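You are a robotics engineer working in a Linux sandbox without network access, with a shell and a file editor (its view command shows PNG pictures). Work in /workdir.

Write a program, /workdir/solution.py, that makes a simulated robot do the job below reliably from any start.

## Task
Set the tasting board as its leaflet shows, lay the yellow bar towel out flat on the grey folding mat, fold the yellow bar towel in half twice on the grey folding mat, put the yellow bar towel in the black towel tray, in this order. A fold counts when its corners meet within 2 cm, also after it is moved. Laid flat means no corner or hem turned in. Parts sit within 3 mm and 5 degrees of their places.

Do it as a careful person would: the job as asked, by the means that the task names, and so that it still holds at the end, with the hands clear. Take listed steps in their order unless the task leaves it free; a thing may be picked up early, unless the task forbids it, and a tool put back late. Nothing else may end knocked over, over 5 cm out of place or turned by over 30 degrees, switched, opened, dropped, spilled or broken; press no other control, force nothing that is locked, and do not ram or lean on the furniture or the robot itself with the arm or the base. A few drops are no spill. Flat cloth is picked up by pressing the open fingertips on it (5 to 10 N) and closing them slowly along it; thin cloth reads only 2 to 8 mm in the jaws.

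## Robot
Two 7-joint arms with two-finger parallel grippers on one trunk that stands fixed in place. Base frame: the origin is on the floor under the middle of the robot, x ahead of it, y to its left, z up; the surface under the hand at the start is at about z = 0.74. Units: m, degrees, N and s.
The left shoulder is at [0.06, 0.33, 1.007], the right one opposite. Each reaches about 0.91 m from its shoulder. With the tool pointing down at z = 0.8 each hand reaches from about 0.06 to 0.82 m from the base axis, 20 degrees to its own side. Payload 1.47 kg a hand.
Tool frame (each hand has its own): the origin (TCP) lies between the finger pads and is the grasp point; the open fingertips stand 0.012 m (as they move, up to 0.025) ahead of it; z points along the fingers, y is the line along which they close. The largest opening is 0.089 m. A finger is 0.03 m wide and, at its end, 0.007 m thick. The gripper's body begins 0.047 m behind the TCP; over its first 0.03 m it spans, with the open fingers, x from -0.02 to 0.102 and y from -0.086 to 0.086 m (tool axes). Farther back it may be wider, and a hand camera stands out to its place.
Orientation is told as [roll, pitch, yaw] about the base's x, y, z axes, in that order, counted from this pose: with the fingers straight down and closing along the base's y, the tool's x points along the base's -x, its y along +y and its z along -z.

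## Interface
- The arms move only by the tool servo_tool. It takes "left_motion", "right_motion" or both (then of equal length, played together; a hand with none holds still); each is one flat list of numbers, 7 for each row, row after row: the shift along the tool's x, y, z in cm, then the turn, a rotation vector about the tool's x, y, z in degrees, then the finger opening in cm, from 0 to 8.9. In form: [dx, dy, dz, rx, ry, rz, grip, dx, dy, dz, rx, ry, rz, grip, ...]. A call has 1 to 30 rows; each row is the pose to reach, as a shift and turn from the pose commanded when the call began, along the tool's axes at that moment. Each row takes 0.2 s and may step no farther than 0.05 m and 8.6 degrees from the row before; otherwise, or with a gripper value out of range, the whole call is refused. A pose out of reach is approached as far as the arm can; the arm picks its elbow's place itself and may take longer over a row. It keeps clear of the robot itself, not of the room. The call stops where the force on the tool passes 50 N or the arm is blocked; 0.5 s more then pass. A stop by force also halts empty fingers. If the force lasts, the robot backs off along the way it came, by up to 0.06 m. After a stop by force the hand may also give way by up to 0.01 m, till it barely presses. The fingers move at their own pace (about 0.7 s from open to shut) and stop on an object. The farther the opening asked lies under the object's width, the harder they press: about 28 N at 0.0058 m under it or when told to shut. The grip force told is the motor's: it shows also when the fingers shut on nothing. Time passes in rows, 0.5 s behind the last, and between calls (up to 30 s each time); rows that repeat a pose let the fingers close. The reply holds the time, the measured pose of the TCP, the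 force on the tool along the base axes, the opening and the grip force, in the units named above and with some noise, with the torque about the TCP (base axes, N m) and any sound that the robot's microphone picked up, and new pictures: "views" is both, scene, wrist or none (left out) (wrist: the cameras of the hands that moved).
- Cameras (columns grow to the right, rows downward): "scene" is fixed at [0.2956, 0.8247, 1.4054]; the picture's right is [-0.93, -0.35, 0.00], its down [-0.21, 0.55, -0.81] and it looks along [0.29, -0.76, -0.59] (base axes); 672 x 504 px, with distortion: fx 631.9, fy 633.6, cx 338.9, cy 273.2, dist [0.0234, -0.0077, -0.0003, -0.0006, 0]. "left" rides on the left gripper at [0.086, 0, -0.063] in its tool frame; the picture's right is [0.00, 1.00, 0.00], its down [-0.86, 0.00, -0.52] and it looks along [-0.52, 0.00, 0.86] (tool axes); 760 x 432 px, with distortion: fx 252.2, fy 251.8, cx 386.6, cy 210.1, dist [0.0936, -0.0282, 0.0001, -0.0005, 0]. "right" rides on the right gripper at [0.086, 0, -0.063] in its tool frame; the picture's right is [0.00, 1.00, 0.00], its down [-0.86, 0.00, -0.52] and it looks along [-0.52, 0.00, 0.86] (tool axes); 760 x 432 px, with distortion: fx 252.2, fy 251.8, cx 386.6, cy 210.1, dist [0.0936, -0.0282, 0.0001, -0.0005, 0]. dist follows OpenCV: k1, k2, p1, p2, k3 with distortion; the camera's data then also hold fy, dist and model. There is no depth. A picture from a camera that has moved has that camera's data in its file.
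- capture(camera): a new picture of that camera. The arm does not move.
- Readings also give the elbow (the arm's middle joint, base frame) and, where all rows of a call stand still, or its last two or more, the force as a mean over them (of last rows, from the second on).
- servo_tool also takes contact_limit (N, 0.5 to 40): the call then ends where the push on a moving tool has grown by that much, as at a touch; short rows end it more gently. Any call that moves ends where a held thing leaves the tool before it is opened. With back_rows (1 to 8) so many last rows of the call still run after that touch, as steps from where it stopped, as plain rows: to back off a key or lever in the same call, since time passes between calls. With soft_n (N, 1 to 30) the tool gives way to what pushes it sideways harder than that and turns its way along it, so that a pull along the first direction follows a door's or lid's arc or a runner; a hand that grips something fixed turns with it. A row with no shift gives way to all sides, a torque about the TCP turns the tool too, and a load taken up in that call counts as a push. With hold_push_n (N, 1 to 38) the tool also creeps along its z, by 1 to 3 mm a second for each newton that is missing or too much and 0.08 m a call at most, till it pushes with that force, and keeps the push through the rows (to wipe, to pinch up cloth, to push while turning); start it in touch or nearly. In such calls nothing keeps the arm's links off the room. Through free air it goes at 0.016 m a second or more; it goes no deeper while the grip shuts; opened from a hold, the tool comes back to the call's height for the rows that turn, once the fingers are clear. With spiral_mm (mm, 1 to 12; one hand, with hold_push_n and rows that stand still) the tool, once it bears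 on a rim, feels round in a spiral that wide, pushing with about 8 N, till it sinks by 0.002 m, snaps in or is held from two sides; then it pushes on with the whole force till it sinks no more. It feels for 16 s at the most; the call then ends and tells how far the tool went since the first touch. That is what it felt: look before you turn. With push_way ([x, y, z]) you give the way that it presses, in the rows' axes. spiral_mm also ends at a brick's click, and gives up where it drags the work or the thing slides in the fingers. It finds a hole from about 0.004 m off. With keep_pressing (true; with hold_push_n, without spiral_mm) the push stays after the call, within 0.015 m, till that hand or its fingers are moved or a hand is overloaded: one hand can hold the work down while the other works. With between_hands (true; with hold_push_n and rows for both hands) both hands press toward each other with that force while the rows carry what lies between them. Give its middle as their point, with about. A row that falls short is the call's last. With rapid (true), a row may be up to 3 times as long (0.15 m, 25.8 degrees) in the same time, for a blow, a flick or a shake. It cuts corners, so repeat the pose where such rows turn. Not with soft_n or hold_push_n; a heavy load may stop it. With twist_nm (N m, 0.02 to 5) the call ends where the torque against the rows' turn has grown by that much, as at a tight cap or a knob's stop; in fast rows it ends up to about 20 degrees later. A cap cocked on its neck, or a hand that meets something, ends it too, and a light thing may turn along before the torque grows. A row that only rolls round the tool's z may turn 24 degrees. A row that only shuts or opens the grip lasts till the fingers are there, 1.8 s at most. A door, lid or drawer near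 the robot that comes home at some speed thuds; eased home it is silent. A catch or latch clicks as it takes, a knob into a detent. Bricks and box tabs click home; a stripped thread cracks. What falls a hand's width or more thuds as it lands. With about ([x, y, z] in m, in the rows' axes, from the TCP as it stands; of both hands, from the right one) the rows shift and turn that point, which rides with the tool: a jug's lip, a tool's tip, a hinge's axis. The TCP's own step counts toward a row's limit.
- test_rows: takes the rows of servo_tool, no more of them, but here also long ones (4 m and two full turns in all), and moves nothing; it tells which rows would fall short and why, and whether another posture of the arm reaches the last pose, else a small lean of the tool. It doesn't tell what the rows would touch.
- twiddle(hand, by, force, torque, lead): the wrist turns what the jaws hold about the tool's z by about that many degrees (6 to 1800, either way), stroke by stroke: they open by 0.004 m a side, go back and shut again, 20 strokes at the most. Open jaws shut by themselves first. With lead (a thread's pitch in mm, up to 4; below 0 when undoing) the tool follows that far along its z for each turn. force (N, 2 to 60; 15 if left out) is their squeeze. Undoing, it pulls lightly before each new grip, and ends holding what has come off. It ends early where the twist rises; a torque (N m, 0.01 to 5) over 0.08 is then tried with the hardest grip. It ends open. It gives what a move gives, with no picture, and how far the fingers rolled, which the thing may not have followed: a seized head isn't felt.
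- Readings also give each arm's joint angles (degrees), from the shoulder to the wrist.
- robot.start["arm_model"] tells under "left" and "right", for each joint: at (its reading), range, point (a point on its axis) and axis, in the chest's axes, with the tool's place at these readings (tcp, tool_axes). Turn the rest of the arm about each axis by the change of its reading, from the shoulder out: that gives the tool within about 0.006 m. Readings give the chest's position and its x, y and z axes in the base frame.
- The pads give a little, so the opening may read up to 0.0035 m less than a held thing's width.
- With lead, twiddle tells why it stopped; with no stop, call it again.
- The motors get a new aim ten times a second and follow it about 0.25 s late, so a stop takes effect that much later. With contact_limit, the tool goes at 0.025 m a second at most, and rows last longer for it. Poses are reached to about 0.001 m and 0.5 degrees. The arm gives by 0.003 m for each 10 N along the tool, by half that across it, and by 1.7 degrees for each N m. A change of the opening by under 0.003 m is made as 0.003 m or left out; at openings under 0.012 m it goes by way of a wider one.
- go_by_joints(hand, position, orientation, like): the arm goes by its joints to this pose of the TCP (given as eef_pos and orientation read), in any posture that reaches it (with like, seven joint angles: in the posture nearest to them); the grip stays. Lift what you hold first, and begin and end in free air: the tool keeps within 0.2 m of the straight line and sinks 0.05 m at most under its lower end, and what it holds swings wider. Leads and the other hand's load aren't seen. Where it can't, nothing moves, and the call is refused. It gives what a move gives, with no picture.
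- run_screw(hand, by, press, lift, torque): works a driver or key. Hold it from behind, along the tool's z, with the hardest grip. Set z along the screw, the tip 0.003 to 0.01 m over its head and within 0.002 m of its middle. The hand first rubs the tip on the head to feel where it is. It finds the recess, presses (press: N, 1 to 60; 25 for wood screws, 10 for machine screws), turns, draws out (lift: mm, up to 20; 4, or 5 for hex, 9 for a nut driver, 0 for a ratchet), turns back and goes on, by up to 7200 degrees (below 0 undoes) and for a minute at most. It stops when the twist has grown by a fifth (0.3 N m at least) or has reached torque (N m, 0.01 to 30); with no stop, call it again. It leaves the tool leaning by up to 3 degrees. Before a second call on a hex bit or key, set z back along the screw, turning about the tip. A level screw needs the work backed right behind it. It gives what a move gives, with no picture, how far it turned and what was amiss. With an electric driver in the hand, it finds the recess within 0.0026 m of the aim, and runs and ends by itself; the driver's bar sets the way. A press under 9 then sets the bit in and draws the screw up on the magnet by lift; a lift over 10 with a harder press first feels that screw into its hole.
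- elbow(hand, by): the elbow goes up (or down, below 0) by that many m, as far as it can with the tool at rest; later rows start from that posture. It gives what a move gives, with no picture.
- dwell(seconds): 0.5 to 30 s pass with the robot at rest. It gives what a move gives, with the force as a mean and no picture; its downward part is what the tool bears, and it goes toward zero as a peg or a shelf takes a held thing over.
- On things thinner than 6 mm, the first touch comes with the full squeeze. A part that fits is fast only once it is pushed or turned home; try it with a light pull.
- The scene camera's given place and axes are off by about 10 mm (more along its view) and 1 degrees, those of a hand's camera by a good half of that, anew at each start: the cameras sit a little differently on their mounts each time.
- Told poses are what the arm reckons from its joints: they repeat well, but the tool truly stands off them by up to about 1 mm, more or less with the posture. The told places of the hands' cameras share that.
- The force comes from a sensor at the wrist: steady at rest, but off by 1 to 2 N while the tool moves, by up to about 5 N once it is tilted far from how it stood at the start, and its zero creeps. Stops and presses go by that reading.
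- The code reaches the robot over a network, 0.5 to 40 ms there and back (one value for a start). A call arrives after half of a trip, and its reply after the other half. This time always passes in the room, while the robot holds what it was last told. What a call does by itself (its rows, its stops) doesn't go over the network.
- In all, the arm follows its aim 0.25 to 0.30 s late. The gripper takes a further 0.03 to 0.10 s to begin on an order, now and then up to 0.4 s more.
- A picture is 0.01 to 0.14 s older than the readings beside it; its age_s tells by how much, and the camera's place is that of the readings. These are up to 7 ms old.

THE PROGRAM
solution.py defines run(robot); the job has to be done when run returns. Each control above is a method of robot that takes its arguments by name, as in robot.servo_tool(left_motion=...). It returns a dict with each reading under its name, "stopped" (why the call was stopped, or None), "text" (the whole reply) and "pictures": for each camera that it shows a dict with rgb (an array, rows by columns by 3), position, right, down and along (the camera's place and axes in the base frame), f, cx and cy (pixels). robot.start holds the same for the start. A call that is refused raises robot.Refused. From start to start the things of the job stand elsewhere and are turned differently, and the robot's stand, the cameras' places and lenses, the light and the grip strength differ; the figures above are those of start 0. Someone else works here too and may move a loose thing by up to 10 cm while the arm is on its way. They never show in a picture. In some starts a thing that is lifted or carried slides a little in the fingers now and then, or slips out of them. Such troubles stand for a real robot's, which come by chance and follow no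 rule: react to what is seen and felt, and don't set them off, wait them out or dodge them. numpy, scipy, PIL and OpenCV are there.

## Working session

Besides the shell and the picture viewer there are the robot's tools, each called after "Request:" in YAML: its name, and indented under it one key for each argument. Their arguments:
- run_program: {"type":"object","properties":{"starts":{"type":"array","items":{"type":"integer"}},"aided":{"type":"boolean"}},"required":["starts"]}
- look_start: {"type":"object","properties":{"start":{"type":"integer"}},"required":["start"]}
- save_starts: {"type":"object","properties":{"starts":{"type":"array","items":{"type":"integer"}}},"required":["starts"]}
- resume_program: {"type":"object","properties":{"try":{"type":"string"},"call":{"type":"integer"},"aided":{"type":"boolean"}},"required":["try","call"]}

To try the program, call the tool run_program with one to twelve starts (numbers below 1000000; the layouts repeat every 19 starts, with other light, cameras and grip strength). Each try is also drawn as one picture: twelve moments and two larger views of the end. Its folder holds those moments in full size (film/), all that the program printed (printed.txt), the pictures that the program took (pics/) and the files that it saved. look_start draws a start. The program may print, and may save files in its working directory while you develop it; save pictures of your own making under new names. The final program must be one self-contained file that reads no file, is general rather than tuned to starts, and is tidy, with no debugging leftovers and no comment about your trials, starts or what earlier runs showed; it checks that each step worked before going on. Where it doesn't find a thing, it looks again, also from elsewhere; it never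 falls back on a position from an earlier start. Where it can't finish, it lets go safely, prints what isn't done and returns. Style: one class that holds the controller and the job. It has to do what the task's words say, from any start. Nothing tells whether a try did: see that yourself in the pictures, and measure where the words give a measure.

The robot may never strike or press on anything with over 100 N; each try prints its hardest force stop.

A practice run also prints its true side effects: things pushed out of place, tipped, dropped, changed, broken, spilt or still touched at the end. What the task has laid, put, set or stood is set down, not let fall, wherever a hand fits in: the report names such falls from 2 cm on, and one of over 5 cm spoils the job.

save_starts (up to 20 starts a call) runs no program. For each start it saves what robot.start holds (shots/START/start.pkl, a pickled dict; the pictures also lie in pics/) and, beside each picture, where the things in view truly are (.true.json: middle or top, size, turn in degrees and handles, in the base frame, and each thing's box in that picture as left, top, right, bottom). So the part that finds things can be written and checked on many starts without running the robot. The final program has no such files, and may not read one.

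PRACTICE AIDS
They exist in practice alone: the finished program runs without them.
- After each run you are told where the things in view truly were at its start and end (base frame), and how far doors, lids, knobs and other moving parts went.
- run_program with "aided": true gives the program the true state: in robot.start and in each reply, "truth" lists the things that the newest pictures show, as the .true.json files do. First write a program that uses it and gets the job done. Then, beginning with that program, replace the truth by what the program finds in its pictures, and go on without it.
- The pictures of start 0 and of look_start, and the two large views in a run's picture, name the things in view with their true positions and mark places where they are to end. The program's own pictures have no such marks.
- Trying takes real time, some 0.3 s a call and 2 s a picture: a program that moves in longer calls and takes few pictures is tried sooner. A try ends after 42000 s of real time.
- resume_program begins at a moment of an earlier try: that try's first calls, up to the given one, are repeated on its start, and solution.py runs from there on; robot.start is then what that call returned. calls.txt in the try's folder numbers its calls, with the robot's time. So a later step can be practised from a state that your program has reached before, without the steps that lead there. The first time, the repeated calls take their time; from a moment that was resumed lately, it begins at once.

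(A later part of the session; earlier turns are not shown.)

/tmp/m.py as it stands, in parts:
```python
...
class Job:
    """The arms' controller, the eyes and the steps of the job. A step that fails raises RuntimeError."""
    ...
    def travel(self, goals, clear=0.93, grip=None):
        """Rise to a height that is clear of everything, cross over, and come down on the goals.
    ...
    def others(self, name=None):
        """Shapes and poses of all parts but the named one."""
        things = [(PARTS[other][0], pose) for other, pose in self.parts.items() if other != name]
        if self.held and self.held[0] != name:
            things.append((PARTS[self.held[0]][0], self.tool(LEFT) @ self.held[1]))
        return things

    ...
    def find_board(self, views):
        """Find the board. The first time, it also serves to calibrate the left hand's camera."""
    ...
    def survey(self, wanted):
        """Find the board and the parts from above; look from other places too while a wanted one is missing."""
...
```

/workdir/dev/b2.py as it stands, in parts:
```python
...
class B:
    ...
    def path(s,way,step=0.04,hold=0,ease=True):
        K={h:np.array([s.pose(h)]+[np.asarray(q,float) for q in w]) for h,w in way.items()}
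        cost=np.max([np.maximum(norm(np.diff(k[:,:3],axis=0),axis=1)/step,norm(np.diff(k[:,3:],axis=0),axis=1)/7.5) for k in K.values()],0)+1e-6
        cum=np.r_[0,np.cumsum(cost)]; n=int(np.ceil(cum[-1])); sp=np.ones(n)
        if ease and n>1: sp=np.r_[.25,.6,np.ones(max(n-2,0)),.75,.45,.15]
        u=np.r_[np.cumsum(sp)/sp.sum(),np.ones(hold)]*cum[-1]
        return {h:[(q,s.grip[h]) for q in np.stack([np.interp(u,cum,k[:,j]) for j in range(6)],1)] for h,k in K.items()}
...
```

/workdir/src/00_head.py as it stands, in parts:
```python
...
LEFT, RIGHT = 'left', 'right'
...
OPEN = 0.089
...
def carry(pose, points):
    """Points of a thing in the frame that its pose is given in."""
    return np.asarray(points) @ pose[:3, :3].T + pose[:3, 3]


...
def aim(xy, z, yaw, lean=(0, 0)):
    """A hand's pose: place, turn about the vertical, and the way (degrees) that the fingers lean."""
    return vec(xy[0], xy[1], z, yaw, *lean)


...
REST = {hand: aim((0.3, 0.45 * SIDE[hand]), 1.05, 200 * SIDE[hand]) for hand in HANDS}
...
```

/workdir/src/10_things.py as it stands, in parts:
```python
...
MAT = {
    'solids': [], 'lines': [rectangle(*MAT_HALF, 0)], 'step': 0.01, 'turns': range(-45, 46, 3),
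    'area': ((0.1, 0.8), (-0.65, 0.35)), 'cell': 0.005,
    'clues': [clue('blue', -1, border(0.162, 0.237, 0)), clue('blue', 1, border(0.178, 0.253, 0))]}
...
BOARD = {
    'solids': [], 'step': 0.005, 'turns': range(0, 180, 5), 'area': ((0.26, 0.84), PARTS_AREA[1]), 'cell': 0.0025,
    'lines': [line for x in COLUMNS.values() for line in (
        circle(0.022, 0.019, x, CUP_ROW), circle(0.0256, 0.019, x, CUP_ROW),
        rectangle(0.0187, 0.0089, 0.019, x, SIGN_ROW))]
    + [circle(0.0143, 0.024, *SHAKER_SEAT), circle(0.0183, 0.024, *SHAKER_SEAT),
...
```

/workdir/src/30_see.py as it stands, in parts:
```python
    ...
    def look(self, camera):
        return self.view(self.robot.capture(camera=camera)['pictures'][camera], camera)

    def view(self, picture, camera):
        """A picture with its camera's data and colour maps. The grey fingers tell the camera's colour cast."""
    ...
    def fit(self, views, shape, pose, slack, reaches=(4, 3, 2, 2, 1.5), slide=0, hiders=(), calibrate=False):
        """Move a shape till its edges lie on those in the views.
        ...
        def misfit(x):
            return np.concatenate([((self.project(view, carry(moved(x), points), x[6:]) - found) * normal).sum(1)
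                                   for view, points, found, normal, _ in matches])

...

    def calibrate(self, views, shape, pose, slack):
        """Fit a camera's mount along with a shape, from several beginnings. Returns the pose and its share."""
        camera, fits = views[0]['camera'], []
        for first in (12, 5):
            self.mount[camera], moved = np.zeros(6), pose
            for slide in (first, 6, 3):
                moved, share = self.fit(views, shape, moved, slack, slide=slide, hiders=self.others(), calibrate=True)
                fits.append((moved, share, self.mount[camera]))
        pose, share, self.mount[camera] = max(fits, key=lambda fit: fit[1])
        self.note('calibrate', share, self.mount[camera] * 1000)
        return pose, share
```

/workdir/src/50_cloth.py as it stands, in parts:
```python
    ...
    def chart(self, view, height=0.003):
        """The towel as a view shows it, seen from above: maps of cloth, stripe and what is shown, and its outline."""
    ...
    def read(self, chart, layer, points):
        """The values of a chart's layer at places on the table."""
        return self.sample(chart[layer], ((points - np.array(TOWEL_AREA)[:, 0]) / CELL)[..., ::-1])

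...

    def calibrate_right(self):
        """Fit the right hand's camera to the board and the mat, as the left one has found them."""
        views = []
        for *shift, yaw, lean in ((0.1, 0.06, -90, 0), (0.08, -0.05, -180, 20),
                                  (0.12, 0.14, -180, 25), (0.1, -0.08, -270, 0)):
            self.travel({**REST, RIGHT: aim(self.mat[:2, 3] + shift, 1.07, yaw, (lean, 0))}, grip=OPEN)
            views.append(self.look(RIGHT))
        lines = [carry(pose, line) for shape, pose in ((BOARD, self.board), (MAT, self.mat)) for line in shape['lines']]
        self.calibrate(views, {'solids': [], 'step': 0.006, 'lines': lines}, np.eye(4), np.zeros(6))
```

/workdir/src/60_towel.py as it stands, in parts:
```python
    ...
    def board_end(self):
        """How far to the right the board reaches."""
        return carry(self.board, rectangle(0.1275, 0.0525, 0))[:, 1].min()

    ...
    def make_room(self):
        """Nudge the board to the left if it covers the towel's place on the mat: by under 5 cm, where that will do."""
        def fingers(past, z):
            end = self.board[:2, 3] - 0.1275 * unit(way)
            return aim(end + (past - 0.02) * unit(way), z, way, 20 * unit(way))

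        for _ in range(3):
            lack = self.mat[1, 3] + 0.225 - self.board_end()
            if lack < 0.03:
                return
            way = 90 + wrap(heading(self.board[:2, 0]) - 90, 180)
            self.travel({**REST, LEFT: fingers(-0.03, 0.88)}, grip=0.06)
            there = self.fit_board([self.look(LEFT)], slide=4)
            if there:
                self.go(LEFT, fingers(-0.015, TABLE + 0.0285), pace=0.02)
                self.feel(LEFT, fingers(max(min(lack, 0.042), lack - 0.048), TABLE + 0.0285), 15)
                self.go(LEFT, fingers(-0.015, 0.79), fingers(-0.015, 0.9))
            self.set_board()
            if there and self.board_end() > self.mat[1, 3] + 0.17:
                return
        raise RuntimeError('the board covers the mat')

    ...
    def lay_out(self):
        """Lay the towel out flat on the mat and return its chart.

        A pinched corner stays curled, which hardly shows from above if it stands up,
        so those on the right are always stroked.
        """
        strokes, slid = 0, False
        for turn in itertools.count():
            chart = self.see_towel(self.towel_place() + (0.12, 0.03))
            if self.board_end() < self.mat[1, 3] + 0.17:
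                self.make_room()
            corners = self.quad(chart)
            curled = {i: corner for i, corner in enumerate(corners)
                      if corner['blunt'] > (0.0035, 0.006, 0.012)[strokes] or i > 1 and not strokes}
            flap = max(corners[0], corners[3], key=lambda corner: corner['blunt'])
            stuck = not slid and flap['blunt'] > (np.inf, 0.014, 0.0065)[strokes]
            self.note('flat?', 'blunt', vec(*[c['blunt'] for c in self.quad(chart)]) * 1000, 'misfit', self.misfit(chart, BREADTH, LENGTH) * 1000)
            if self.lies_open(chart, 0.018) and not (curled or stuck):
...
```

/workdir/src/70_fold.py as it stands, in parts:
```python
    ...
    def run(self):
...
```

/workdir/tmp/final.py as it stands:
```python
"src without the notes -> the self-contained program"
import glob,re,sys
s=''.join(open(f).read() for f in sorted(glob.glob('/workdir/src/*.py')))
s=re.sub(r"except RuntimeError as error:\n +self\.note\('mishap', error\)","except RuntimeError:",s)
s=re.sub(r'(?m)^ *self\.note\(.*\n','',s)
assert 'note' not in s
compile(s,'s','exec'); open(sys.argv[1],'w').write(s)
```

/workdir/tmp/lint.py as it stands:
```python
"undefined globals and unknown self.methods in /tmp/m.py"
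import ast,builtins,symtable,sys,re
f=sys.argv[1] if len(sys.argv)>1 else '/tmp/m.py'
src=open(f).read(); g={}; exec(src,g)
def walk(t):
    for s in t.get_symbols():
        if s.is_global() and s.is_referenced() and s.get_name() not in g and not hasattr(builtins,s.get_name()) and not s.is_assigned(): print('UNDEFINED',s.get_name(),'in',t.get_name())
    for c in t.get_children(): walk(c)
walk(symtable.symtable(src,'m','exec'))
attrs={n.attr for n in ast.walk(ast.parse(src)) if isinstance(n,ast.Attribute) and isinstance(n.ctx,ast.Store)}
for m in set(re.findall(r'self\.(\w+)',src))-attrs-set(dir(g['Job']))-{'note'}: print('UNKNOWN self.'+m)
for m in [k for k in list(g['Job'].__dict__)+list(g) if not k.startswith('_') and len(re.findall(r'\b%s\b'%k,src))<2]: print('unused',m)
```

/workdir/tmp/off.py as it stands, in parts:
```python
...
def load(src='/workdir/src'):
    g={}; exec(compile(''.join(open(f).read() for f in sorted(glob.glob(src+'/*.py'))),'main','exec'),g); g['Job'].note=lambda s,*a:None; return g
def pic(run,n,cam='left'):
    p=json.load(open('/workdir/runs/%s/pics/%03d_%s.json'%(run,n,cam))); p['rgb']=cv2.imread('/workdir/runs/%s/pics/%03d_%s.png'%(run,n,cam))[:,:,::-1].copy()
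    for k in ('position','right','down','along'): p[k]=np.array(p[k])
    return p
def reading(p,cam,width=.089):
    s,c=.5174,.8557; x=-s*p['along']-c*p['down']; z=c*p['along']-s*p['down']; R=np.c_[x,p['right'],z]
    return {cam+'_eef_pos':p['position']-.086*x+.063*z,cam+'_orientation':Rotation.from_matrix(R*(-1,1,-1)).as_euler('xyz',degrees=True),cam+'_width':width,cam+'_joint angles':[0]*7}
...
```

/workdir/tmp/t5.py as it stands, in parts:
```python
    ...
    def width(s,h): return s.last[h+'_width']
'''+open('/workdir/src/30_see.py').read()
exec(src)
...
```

```bash
cd /workdir && python - <<'E'
p='src/30_see.py'; s=open(p).read()
old=s[s.index("    def calibrate(self"):]
new='''    def calibrate(self, views, shape, pose, slack):
        """Fit a camera's mount along with a shape. Returns the pose and its share.

        The fit begins at the camera's told place, and then at places around it till most edges are found.
        """
        camera, fits = views[0]['camera'], []
        for turn in range(24):
            self.mount[camera], moved = self.dice.normal(0, 0.008 * (turn > 1), 6), pose
            for slide in (5 if turn else 12, 6, 3):
                moved, share = self.fit(views, shape, moved, slack, slide=slide, hiders=self.others(), calibrate=True)
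                fits.append((moved, share, self.mount[camera]))
            moved, share, self.mount[camera] = max(fits, key=lambda fit: fit[1])
            if turn and share > 0.65:
                break
        self.note('calibrate', turn, share, self.mount[camera] * 1000)
        return moved, share
'''
print(old)
s=s.replace(old,new); open(p,'w').write(s)
p='src/50_cloth.py'; s=open(p).read()
old=s[s.index("    def calibrate_right(self"):]
new='''    def calibrate_right(self):
        """Fit the right hand's camera to the board and the mat, as the left one has found them."""
        for height, least in ((1.07, 0.6), (1.03, 0.5), (1.09, 0.35)):
            views = []
            for *shift, yaw, lean in ((0.1, 0.06, -90, 0), (0.08, -0.05, -180, 20),
                                      (0.12, 0.14, -180, 25), (0.1, -0.08, -270, 0)):
                self.travel({**REST, RIGHT: aim(self.mat[:2, 3] + shift, height, yaw, (lean, 0))}, grip=OPEN)
                views.append(self.look(RIGHT))
            lines = [carry(pose, line) for shape, pose in ((BOARD, self.board), (MAT, self.mat))
                     for line in shape['lines']]
            if self.calibrate(views, {'solids': [], 'step': 0.006, 'lines': lines}, np.eye(4), np.zeros(6))[1] > least:
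                return
            self.travel({RIGHT: REST[RIGHT]})
            self.survey([])
        raise RuntimeError('the right camera does not show the board and the mat')
'''
print(old)
s=s.replace(old,new); open(p,'w').write(s)
E
cat > tmp/cal1.py <<'E'
import sys,os,glob,pickle,time; sys.path.insert(0,'tmp')
from off import *
from multiprocessing import Pool
g=load(); globals().update({k:v for k,v in g.items() if not k.startswith('__') and k!='run'})
def one(a):
    f,trials=a; run=os.path.basename(f)[:-4]; st,R,flat,first=pickle.load(open(f,'rb'))
    class Rb: start={**reading(pic(run,0),'left'),**reading(pic(run,0,'right'),'right')}
    j=Job(Rb); j.__dict__.update(st); notes=[]; Job.note=lambda s,*a:notes.append(a)
    def V(n):
        p=pic(run,n,'right'); j.reading={**j.reading,**reading(p,'right')}; return j.view(p,'right')
    shape={'solids':[],'step':.006,'lines':[carry(pose,line) for sh,pose in ((BOARD,j.board),(MAT,j.mat)) for line in sh['lines']]}
    views=[V(n) for n in R]; t=time.time(); _,share=j.calibrate(views,shape,np.eye(4),np.zeros(6)); t=time.time()-t; m=j.mount['right'].copy()
    fm=lambda v:' '.join('%3.0f'%x for x in v)
    out='%s turn %d share %.2f %.1fs R %s flat %s first %s |'%(run[-3:],notes[-1][1],share,t,fm(m*1000),fm(j.misfit(j.chart(V(flat),.003),.27,.41)*1000),fm(j.misfit(j.chart(V(first),.006),.135,.41)*1000))
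    rng=np.random.default_rng(int(run[-3:]))
    for _ in range(trials):   # the same pictures, told with another (larger) error
        e=rng.normal(0,1,6)*(.011,.011,.011,.006,.006,.011); vs=[]
        for v in views:
            pos=v['position']+m[3:]@v['axes']; ax=cv2.Rodrigues(m[:3])[0].T@v['axes']
            ax2=cv2.Rodrigues(e[:3])[0]@ax; vs.append({**v,'axes':ax2,'position':pos-e[3:]@ax2})
        _,s=j.calibrate(vs,shape,np.eye(4),np.zeros(6)); err=abs(j.mount['right']-e).max()*1000
        out+=' %d'%notes[-1][1]+('(BAD %.0f %.2f)'%(err,s) if err>3 else '')
    return out
if __name__=='__main__':
    with Pool(2) as p: print('\n'.join(p.map(one,[(r,int(sys.argv[1])) for a in sys.argv[2:] for r in sorted(glob.glob('tmp/calc/%s*'%a))])))
E
time OMP_NUM_THREADS=1 python tmp/cal1.py 5 203 188
```

```text
    def calibrate(self, views, shape, pose, slack):
        """Fit a camera's mount along with a shape, from several beginnings. Returns the pose and its share."""
        camera, fits = views[0]['camera'], []
        for first in (12, 5):
            self.mount[camera], moved = np.zeros(6), pose
            for slide in (first, 6, 3):
                moved, share = self.fit(views, shape, moved, slack, slide=slide, hiders=self.others(), calibrate=True)
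                fits.append((moved, share, self.mount[camera]))
        pose, share, self.mount[camera] = max(fits, key=lambda fit: fit[1])
        self.note('calibrate', share, self.mount[camera] * 1000)
        return pose, share


    def calibrate_right(self):
        """Fit the right hand's camera to the board and the mat, as the left one has found them."""
        views = []
        for *shift, yaw, lean in ((0.1, 0.06, -90, 0), (0.08, -0.05, -180, 20),
                                  (0.12, 0.14, -180, 25), (0.1, -0.08, -270, 0)):
            self.travel({**REST, RIGHT: aim(self.mat[:2, 3] + shift, 1.07, yaw, (lean, 0))}, grip=OPEN)
            views.append(self.look(RIGHT))
        lines = [carry(pose, line) for shape, pose in ((BOARD, self.board), (MAT, self.mat)) for line in shape['lines']]
        self.calibrate(views, {'solids': [], 'step': 0.006, 'lines': lines}, np.eye(4), np.zeros(6))

608 turn 1 share 0.84 0.4s R   5   1  -6   7   2  -7 flat  -1  -3  -0  -1  10 first  -2  -1   0  11   3 | 1 1 1 1 1
609 turn 1 share 0.79 0.3s R   0 -11   9   5   3  10 flat  -1   1   3  -4   9 first  -4  -2   0  13   4 | 1 1 1 1 1
610 turn 1 share 0.73 0.3s R  11   4  -1   4   4   0 flat  -1  -3   0  -5  13 first  -3  -1  -1  11   5 | 1 1 1 1 1
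611 turn 1 share 0.87 0.4s R  -1   6  13   2   4   2 flat  -2  -4   0   1   9 first  -5   1  -3   7   6 | 1 1 1 1 1
613 turn 1 share 0.69 0.4s R  -4   7  11  -0   3  13 flat   1  -1   1  -2  10 first  -1  -1  -2  14   4 | 1 1 1 1 1
616 turn 1 share 0.91 0.3s R  -2   1  -6  -1   2   6 flat  -1  -2  -1  -2  11 first  -4  -1  -0   9   4 | 1 1 1 1 1
621 turn 2 share 0.84 0.5s R  -9  -2   3   3  -2 -14 flat   1  -1   3  -1   8 first  -4   1   1   9   4 | 10 1 1 1 1
622 turn 1 share 0.85 0.3s R  -7   0  -1   1   5   1 flat  -0  -2   1   3   9 first  -3   1  -0  13   5 | 1 1 1 1 1
623 turn 1 share 0.94 0.3s R  -7  -5  11   1   2  -1 flat   1  -1  -1  -2   9 first  -4  -0  -0   9   4 | 1 9 1 1 1
624 turn 1 share 0.74 0.3s R   2  -9   8   1   5   9 flat  -1  -1  -3  -1  11 first  -3  -2  -0   7   4 | 1 1 1 1 1
625 turn 1 share 0.95 0.4s R   0  -3  -2   0   4  -2 flat  -2  -2  -1  -7  13 first  -2  -2  -1   9   4 | 1 1 1 1 1
626 turn 1 share 0.91 0.3s R -13  14   4   2   0  -3 flat   1  -1   1  -3   9 first  -3  -1   0   9   3 | 1 1 1 1 1
551 turn 1 share 0.66 0.3s R   3  -1  -1   0  -0  -3 flat   1  -2  -0  -2  11 first  -1  -1  -1  11   4 | 1 1 1 1 1
553 turn 1 share 0.82 0.3s R  -1 -17  10   9   1 -11 flat  -1  -4   0   0  12 first  -2  -3   0   7   4 | 1 1 1 5 1
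562 turn 1 share 0.83 0.3s R  -3   3  -3  -1  -1   3 flat  -1  -3   1  -1   9 first  -4  -3   1   9   3 | 7 1 1 1 1
564 turn 1 share 0.87 0.3s R  14   2  11   1   7  -2 flat  -1   2   5   1   6 first  -2   2  -0   9   4 | 1 1 1 1 1
565 turn 1 share 0.67 0.4s R   3   0  -7   5  -1  -9 flat  -1  -6  -3  -5  12 first  -2  -3  -2   9   4 | 1 1 1 1 1
567 turn 1 share 0.88 0.3s R -10  -0  -3   4  -4  -5 flat  -0  -0   5   2   6 first  -2  -3   1   9   4 | 1 1 4 1 7
568 turn 1 share 0.92 0.3s R   8  -2   0   3   2  -8 flat  -3  -2   2  -2  11 first  -2  -2   0  13   4 | 1 1 1 1 1
569 turn 1 share 0.91 0.3s R   5  -2  -8   2  -1  -3 flat  -2  -5   0   2   9 first  -3  -3  -2  12   5 | 1 1 1 1 1
570 turn 1 share 0.86 0.3s R   6  -3  -7   9  -0  -9 flat   1   2   2  -1   8 first  -3   1   2   7   3 | 1 1 1 1 1
571 turn 2 share 0.88 0.5s R  -4  10  -0   2   3 -14 flat  -2   0  -0  -1  10 first  -2  -1  -1  11   4 | 22 5 1 2 1
573 turn 1 share 0.91 0.3s R   4   6   3  -1  -2  -4 flat  -5  -0   1  -7  10 first  -5  -0  -1   9   5 | 1 1 1 1 1
574 turn 1 share 0.94 0.3s R   5  -1   7   3  -0 -13 flat  -0  -0   1  -1   9 first  -3   0   2   7   4 | 1 1 4 1 1
real	0m39.705s
user	1m10.606s
sys	0m0.980s
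```

```bash
cd /workdir && sed -i 's/for turn in range(24):/for turn in range(40):/; s/for slide in (5 if turn else 12, 6, 3):/for slide in (5 if turn == 1 else 12, 6, 3):/; s/self.dice.normal(0, 0.008 \* (turn > 1), 6)/self.dice.normal(0, 0.01 * (turn > 1), 6)/' src/30_see.py && time OMP_NUM_THREADS=1 python tmp/cal1.py 8 203 188 198 187 | awk -F'|' '{print substr($1,1,22) "|" $2}' | grep -v "turn 1 .*| 1 1 1 1 1 1 1 1$"
```

```text
609 turn 1 share 0.79 | 1 1 1 1 1 1 4 1
613 turn 1 share 0.69 | 1 1 1 1 1 1 11 1
621 turn 2 share 0.84 | 6 1 1 1 1 7 10 1
623 turn 1 share 0.94 | 1 5 1 1 1 1 2 1
624 turn 1 share 0.74 | 1 1 1 1 1 6 6 1
625 turn 1 share 0.95 | 1 1 1 1 1 1 4 1
626 turn 1 share 0.91 | 1 1 1 1 1 1 9 1
551 turn 1 share 0.66 | 1 1 1 1 1 6 1 1
553 turn 1 share 0.82 | 1 1 1 5 1 1 1 5
562 turn 1 share 0.83 | 7 1 1 1 1 1 1 1
567 turn 1 share 0.88 | 1 1 3 1 8 1 1 1
571 turn 2 share 0.89 | 6 3 1 2 1 1 1 1
574 turn 1 share 0.94 | 1 1 6 1 1 1 1 1
576 turn 1 share 0.83 | 1 5 1 1 1 1 1 1
577 turn 1 share 0.84 | 1 5 1 1 1 4 1 1
578 turn 1 share 0.84 | 1 21 1 1 1 1 1 1
579 turn 1 share 0.82 | 1 1 3 17 1 1 1 1
580 turn 1 share 0.87 | 1 1 3 1 1 1 4 1
582 turn 1 share 0.79 | 1 5 1 1 1 4 1 1
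593 turn 1 share 0.93 | 1 1 1 5 1 1 1 1
600 turn 1 share 0.69 | 1 1 1 2 1 5 1 4
552 turn 1 share 0.90 | 1 5 1 1 1 1 1 1
556 turn 1 share 0.84 | 1 5 3 6 1 1 1 1
558 turn 1 share 0.81 | 1 1 3 1 1 1 1 9
559 turn 1 share 0.91 | 23 1 1 1 1 1 1 1
561 turn 1 share 0.91 | 1 5 1 1 1 1 1 1
563 turn 1 share 0.74 | 1 1 1 1 1 1 11 1
566 turn 1 share 0.91 | 1 1 1 1 1 1 22 1
real	1m43.539s
user	3m20.520s
sys	0m1.667s
```

```bash
cd /workdir && cat > tmp/cal2.py <<'E'
import sys,os,glob,pickle,time; sys.path.insert(0,'tmp')
from off import *
from multiprocessing import Pool
g=load(); globals().update({k:v for k,v in g.items() if not k.startswith('__') and k!='run'})
def one(a):
    f,trials=a; run=os.path.basename(f)[:-4]; st,R,flat,first=pickle.load(open(f,'rb')); m=st['mount']['left']
    class Rb: start={**reading(pic(run,0),'left'),**reading(pic(run,0,'right'),'right')}
    j=Job(Rb); notes=[]; Job.note=lambda s,*a:notes.append(a)
    def V(n):
        p=pic(run,n); j.reading={**j.reading,**reading(p,'left')}; return j.view(p,'left')
    ns=sorted(int(f[-12:-9]) for f in glob.glob('/workdir/runs/%s/pics/*_left.png'%run))[1:8]
    views=[V(n) for n in ns]; out=run[-3:]
    rng=np.random.default_rng(int(run[-3:]))
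    for _ in range(trials):
        e=rng.normal(0,1,6)*(.011,.011,.011,.006,.006,.011); vs=[]
        for v in views:
            pos=v['position']+m[3:]@v['axes']; ax=cv2.Rodrigues(m[:3])[0].T@v['axes']
            ax2=cv2.Rodrigues(e[:3])[0]@ax; vs.append({**v,'axes':ax2,'position':pos-e[3:]@ax2})
        k=Job(Rb); k.look_around=lambda *a:vs[4:]; notes.clear()
        ok=k.find_board(vs[:4]); err=abs(k.mount['left']-e).max()*1000
        out+=' %s'%('%d/%.2f'%notes[-1][1:3] if notes else '-')+('(%s %.0f)'%('BAD' if ok else 'no',err) if err>3 or not ok else '')
    return out
if __name__=='__main__':
    with Pool(2) as p: print('\n'.join(p.map(one,[(r,int(sys.argv[1])) for a in sys.argv[2:] for r in sorted(glob.glob('tmp/calc/%s*'%a))])))
E
python - <<'E'
p='src/60_towel.py'; s=open(p).read()
s=s.replace("max(min(lack, 0.042), lack - 0.048)","max(min(lack, 0.047), lack - 0.053)")
assert s.count("self.mat[1, 3] + 0.17:")==2
s=s.replace("self.board_end() > self.mat[1, 3] + 0.17:","self.board_end() > self.mat[1, 3] + 0.162:").replace("self.board_end() < self.mat[1, 3] + 0.17:","self.board_end() < self.mat[1, 3] + 0.16:")
open(p,'w').write(s)
E
time OMP_NUM_THREADS=1 python tmp/cal2.py 4 203 188 198
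```

```text
608 1/0.91 1/0.92 1/0.92 1/0.92
609 1/0.97 1/0.97 1/0.97 1/0.97
610 1/0.97 1/0.97 1/0.97 1/0.97
611 1/0.96 1/0.96 1/0.96 1/0.96
613 1/0.96 1/0.96 1/0.96 1/0.96
616 1/0.95 1/0.95 1/0.95 1/0.95
621 1/0.97 1/0.97 1/0.97 1/0.97
622 1/0.96 1/0.96 1/0.96 1/0.96
623 1/0.96 1/0.96 1/0.96 1/0.96
624 1/0.95 1/0.95 1/0.95 1/0.95
625 1/0.95 1/0.95 1/0.95 1/0.95
626 1/0.96 1/0.96 1/0.96 1/0.96
551 1/0.94 1/0.94 1/0.94 1/0.94
553 1/0.95 1/0.95 1/0.95 1/0.95
562 1/0.93 1/0.93 1/0.93 1/0.93
564 1/0.98 1/0.98 1/0.98 1/0.98
565 1/0.93 1/0.93 1/0.93 1/0.93
567 1/0.96 1/0.96 1/0.96 1/0.96
568 1/0.96 2/0.96 1/0.96 1/0.96
569 1/0.96 1/0.96 1/0.96 1/0.96
570 1/0.89 1/0.89 1/0.89 1/0.89
571 1/0.95 1/0.95 1/0.95 1/0.95
573 1/0.94 1/0.94 1/0.94 1/0.94
574 1/0.88 1/0.88 1/0.88 1/0.88
572 1/0.96 1/0.96 1/0.96 1/0.96
575 1/0.97 1/0.97 1/0.97 1/0.97
576 1/0.97 1/0.97 1/0.97 1/0.97
577 1/0.94 1/0.94 1/0.94 1/0.94
578 1/0.92 1/0.92 1/0.92 1/0.92
579 1/0.95 1/0.95 1/0.95 1/0.95
580 1/0.93 1/0.93 1/0.93 1/0.93
582 1/0.98 1/0.98 1/0.98 1/0.98
585 1/0.96 1/0.96 1/0.96 1/0.96
589 1/0.95 1/0.95 1/0.95 1/0.94
593 3/0.93 1/0.93 1/0.93 1/0.93
600 1/0.96 1/0.96 1/0.97 1/0.97
real	2m35.314s
user	4m37.460s
sys	0m0.543s
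```

```bash
cd /workdir && python tmp/final.py solution.py; python tmp/lint.py solution.py; awk 'length>120' solution.py; python -c "import ast;ast.parse(open('solution.py').read())"; cp solution.py tmp/final_v6.py; rm -rf src_bak_204; cp -r src src_bak_204; diff tmp/final_v5.py tmp/final_v6.py
```

```text
693c693,696
<         """Fit a camera's mount along with a shape, from several beginnings. Returns the pose and its share."""
---
>         """Fit a camera's mount along with a shape. Returns the pose and its share.
> 
>         The fit begins at the camera's told place, and then at places around it till most edges are found.
>         """
695,697c698,700
<         for first in (12, 5):
<             self.mount[camera], moved = np.zeros(6), pose
<             for slide in (first, 6, 3):
---
>         for turn in range(40):
>             self.mount[camera], moved = self.dice.normal(0, 0.01 * (turn > 1), 6), pose
>             for slide in (5 if turn == 1 else 12, 6, 3):
700,702c703,706
<         pose, share, self.mount[camera] = max(fits, key=lambda fit: fit[1])
<         return pose, share
< 
---
>             moved, share, self.mount[camera] = max(fits, key=lambda fit: fit[1])
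>             if turn and share > 0.65:
>                 break
>         return moved, share
1228,1234c1232,1244
<         views = []
<         for *shift, yaw, lean in ((0.1, 0.06, -90, 0), (0.08, -0.05, -180, 20),
<                                   (0.12, 0.14, -180, 25), (0.1, -0.08, -270, 0)):
<             self.travel({**REST, RIGHT: aim(self.mat[:2, 3] + shift, 1.07, yaw, (lean, 0))}, grip=OPEN)
<             views.append(self.look(RIGHT))
<         lines = [carry(pose, line) for shape, pose in ((BOARD, self.board), (MAT, self.mat)) for line in shape['lines']]
<         self.calibrate(views, {'solids': [], 'step': 0.006, 'lines': lines}, np.eye(4), np.zeros(6))
---
>         for height, least in ((1.07, 0.6), (1.03, 0.5), (1.09, 0.35)):
>             views = []
>             for *shift, yaw, lean in ((0.1, 0.06, -90, 0), (0.08, -0.05, -180, 20),
>                                       (0.12, 0.14, -180, 25), (0.1, -0.08, -270, 0)):
>                 self.travel({**REST, RIGHT: aim(self.mat[:2, 3] + shift, height, yaw, (lean, 0))}, grip=OPEN)
>                 views.append(self.look(RIGHT))
>             lines = [carry(pose, line) for shape, pose in ((BOARD, self.board), (MAT, self.mat))
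>                      for line in shape['lines']]
>             if self.calibrate(views, {'solids': [], 'step': 0.006, 'lines': lines}, np.eye(4), np.zeros(6))[1] > least:
>                 return
>             self.travel({RIGHT: REST[RIGHT]})
>             self.survey([])
>         raise RuntimeError('the right camera does not show the board and the mat')
1338c1348
<                 self.feel(LEFT, fingers(max(min(lack, 0.042), lack - 0.048), TABLE + 0.0285), 15)
---
>                 self.feel(LEFT, fingers(max(min(lack, 0.047), lack - 0.053), TABLE + 0.0285), 15)
1341c1351
<             if there and self.board_end() > self.mat[1, 3] + 0.17:
---
>             if there and self.board_end() > self.mat[1, 3] + 0.162:
1562c1572
<             if self.board_end() < self.mat[1, 3] + 0.17:
---
>             if self.board_end() < self.mat[1, 3] + 0.16:
```

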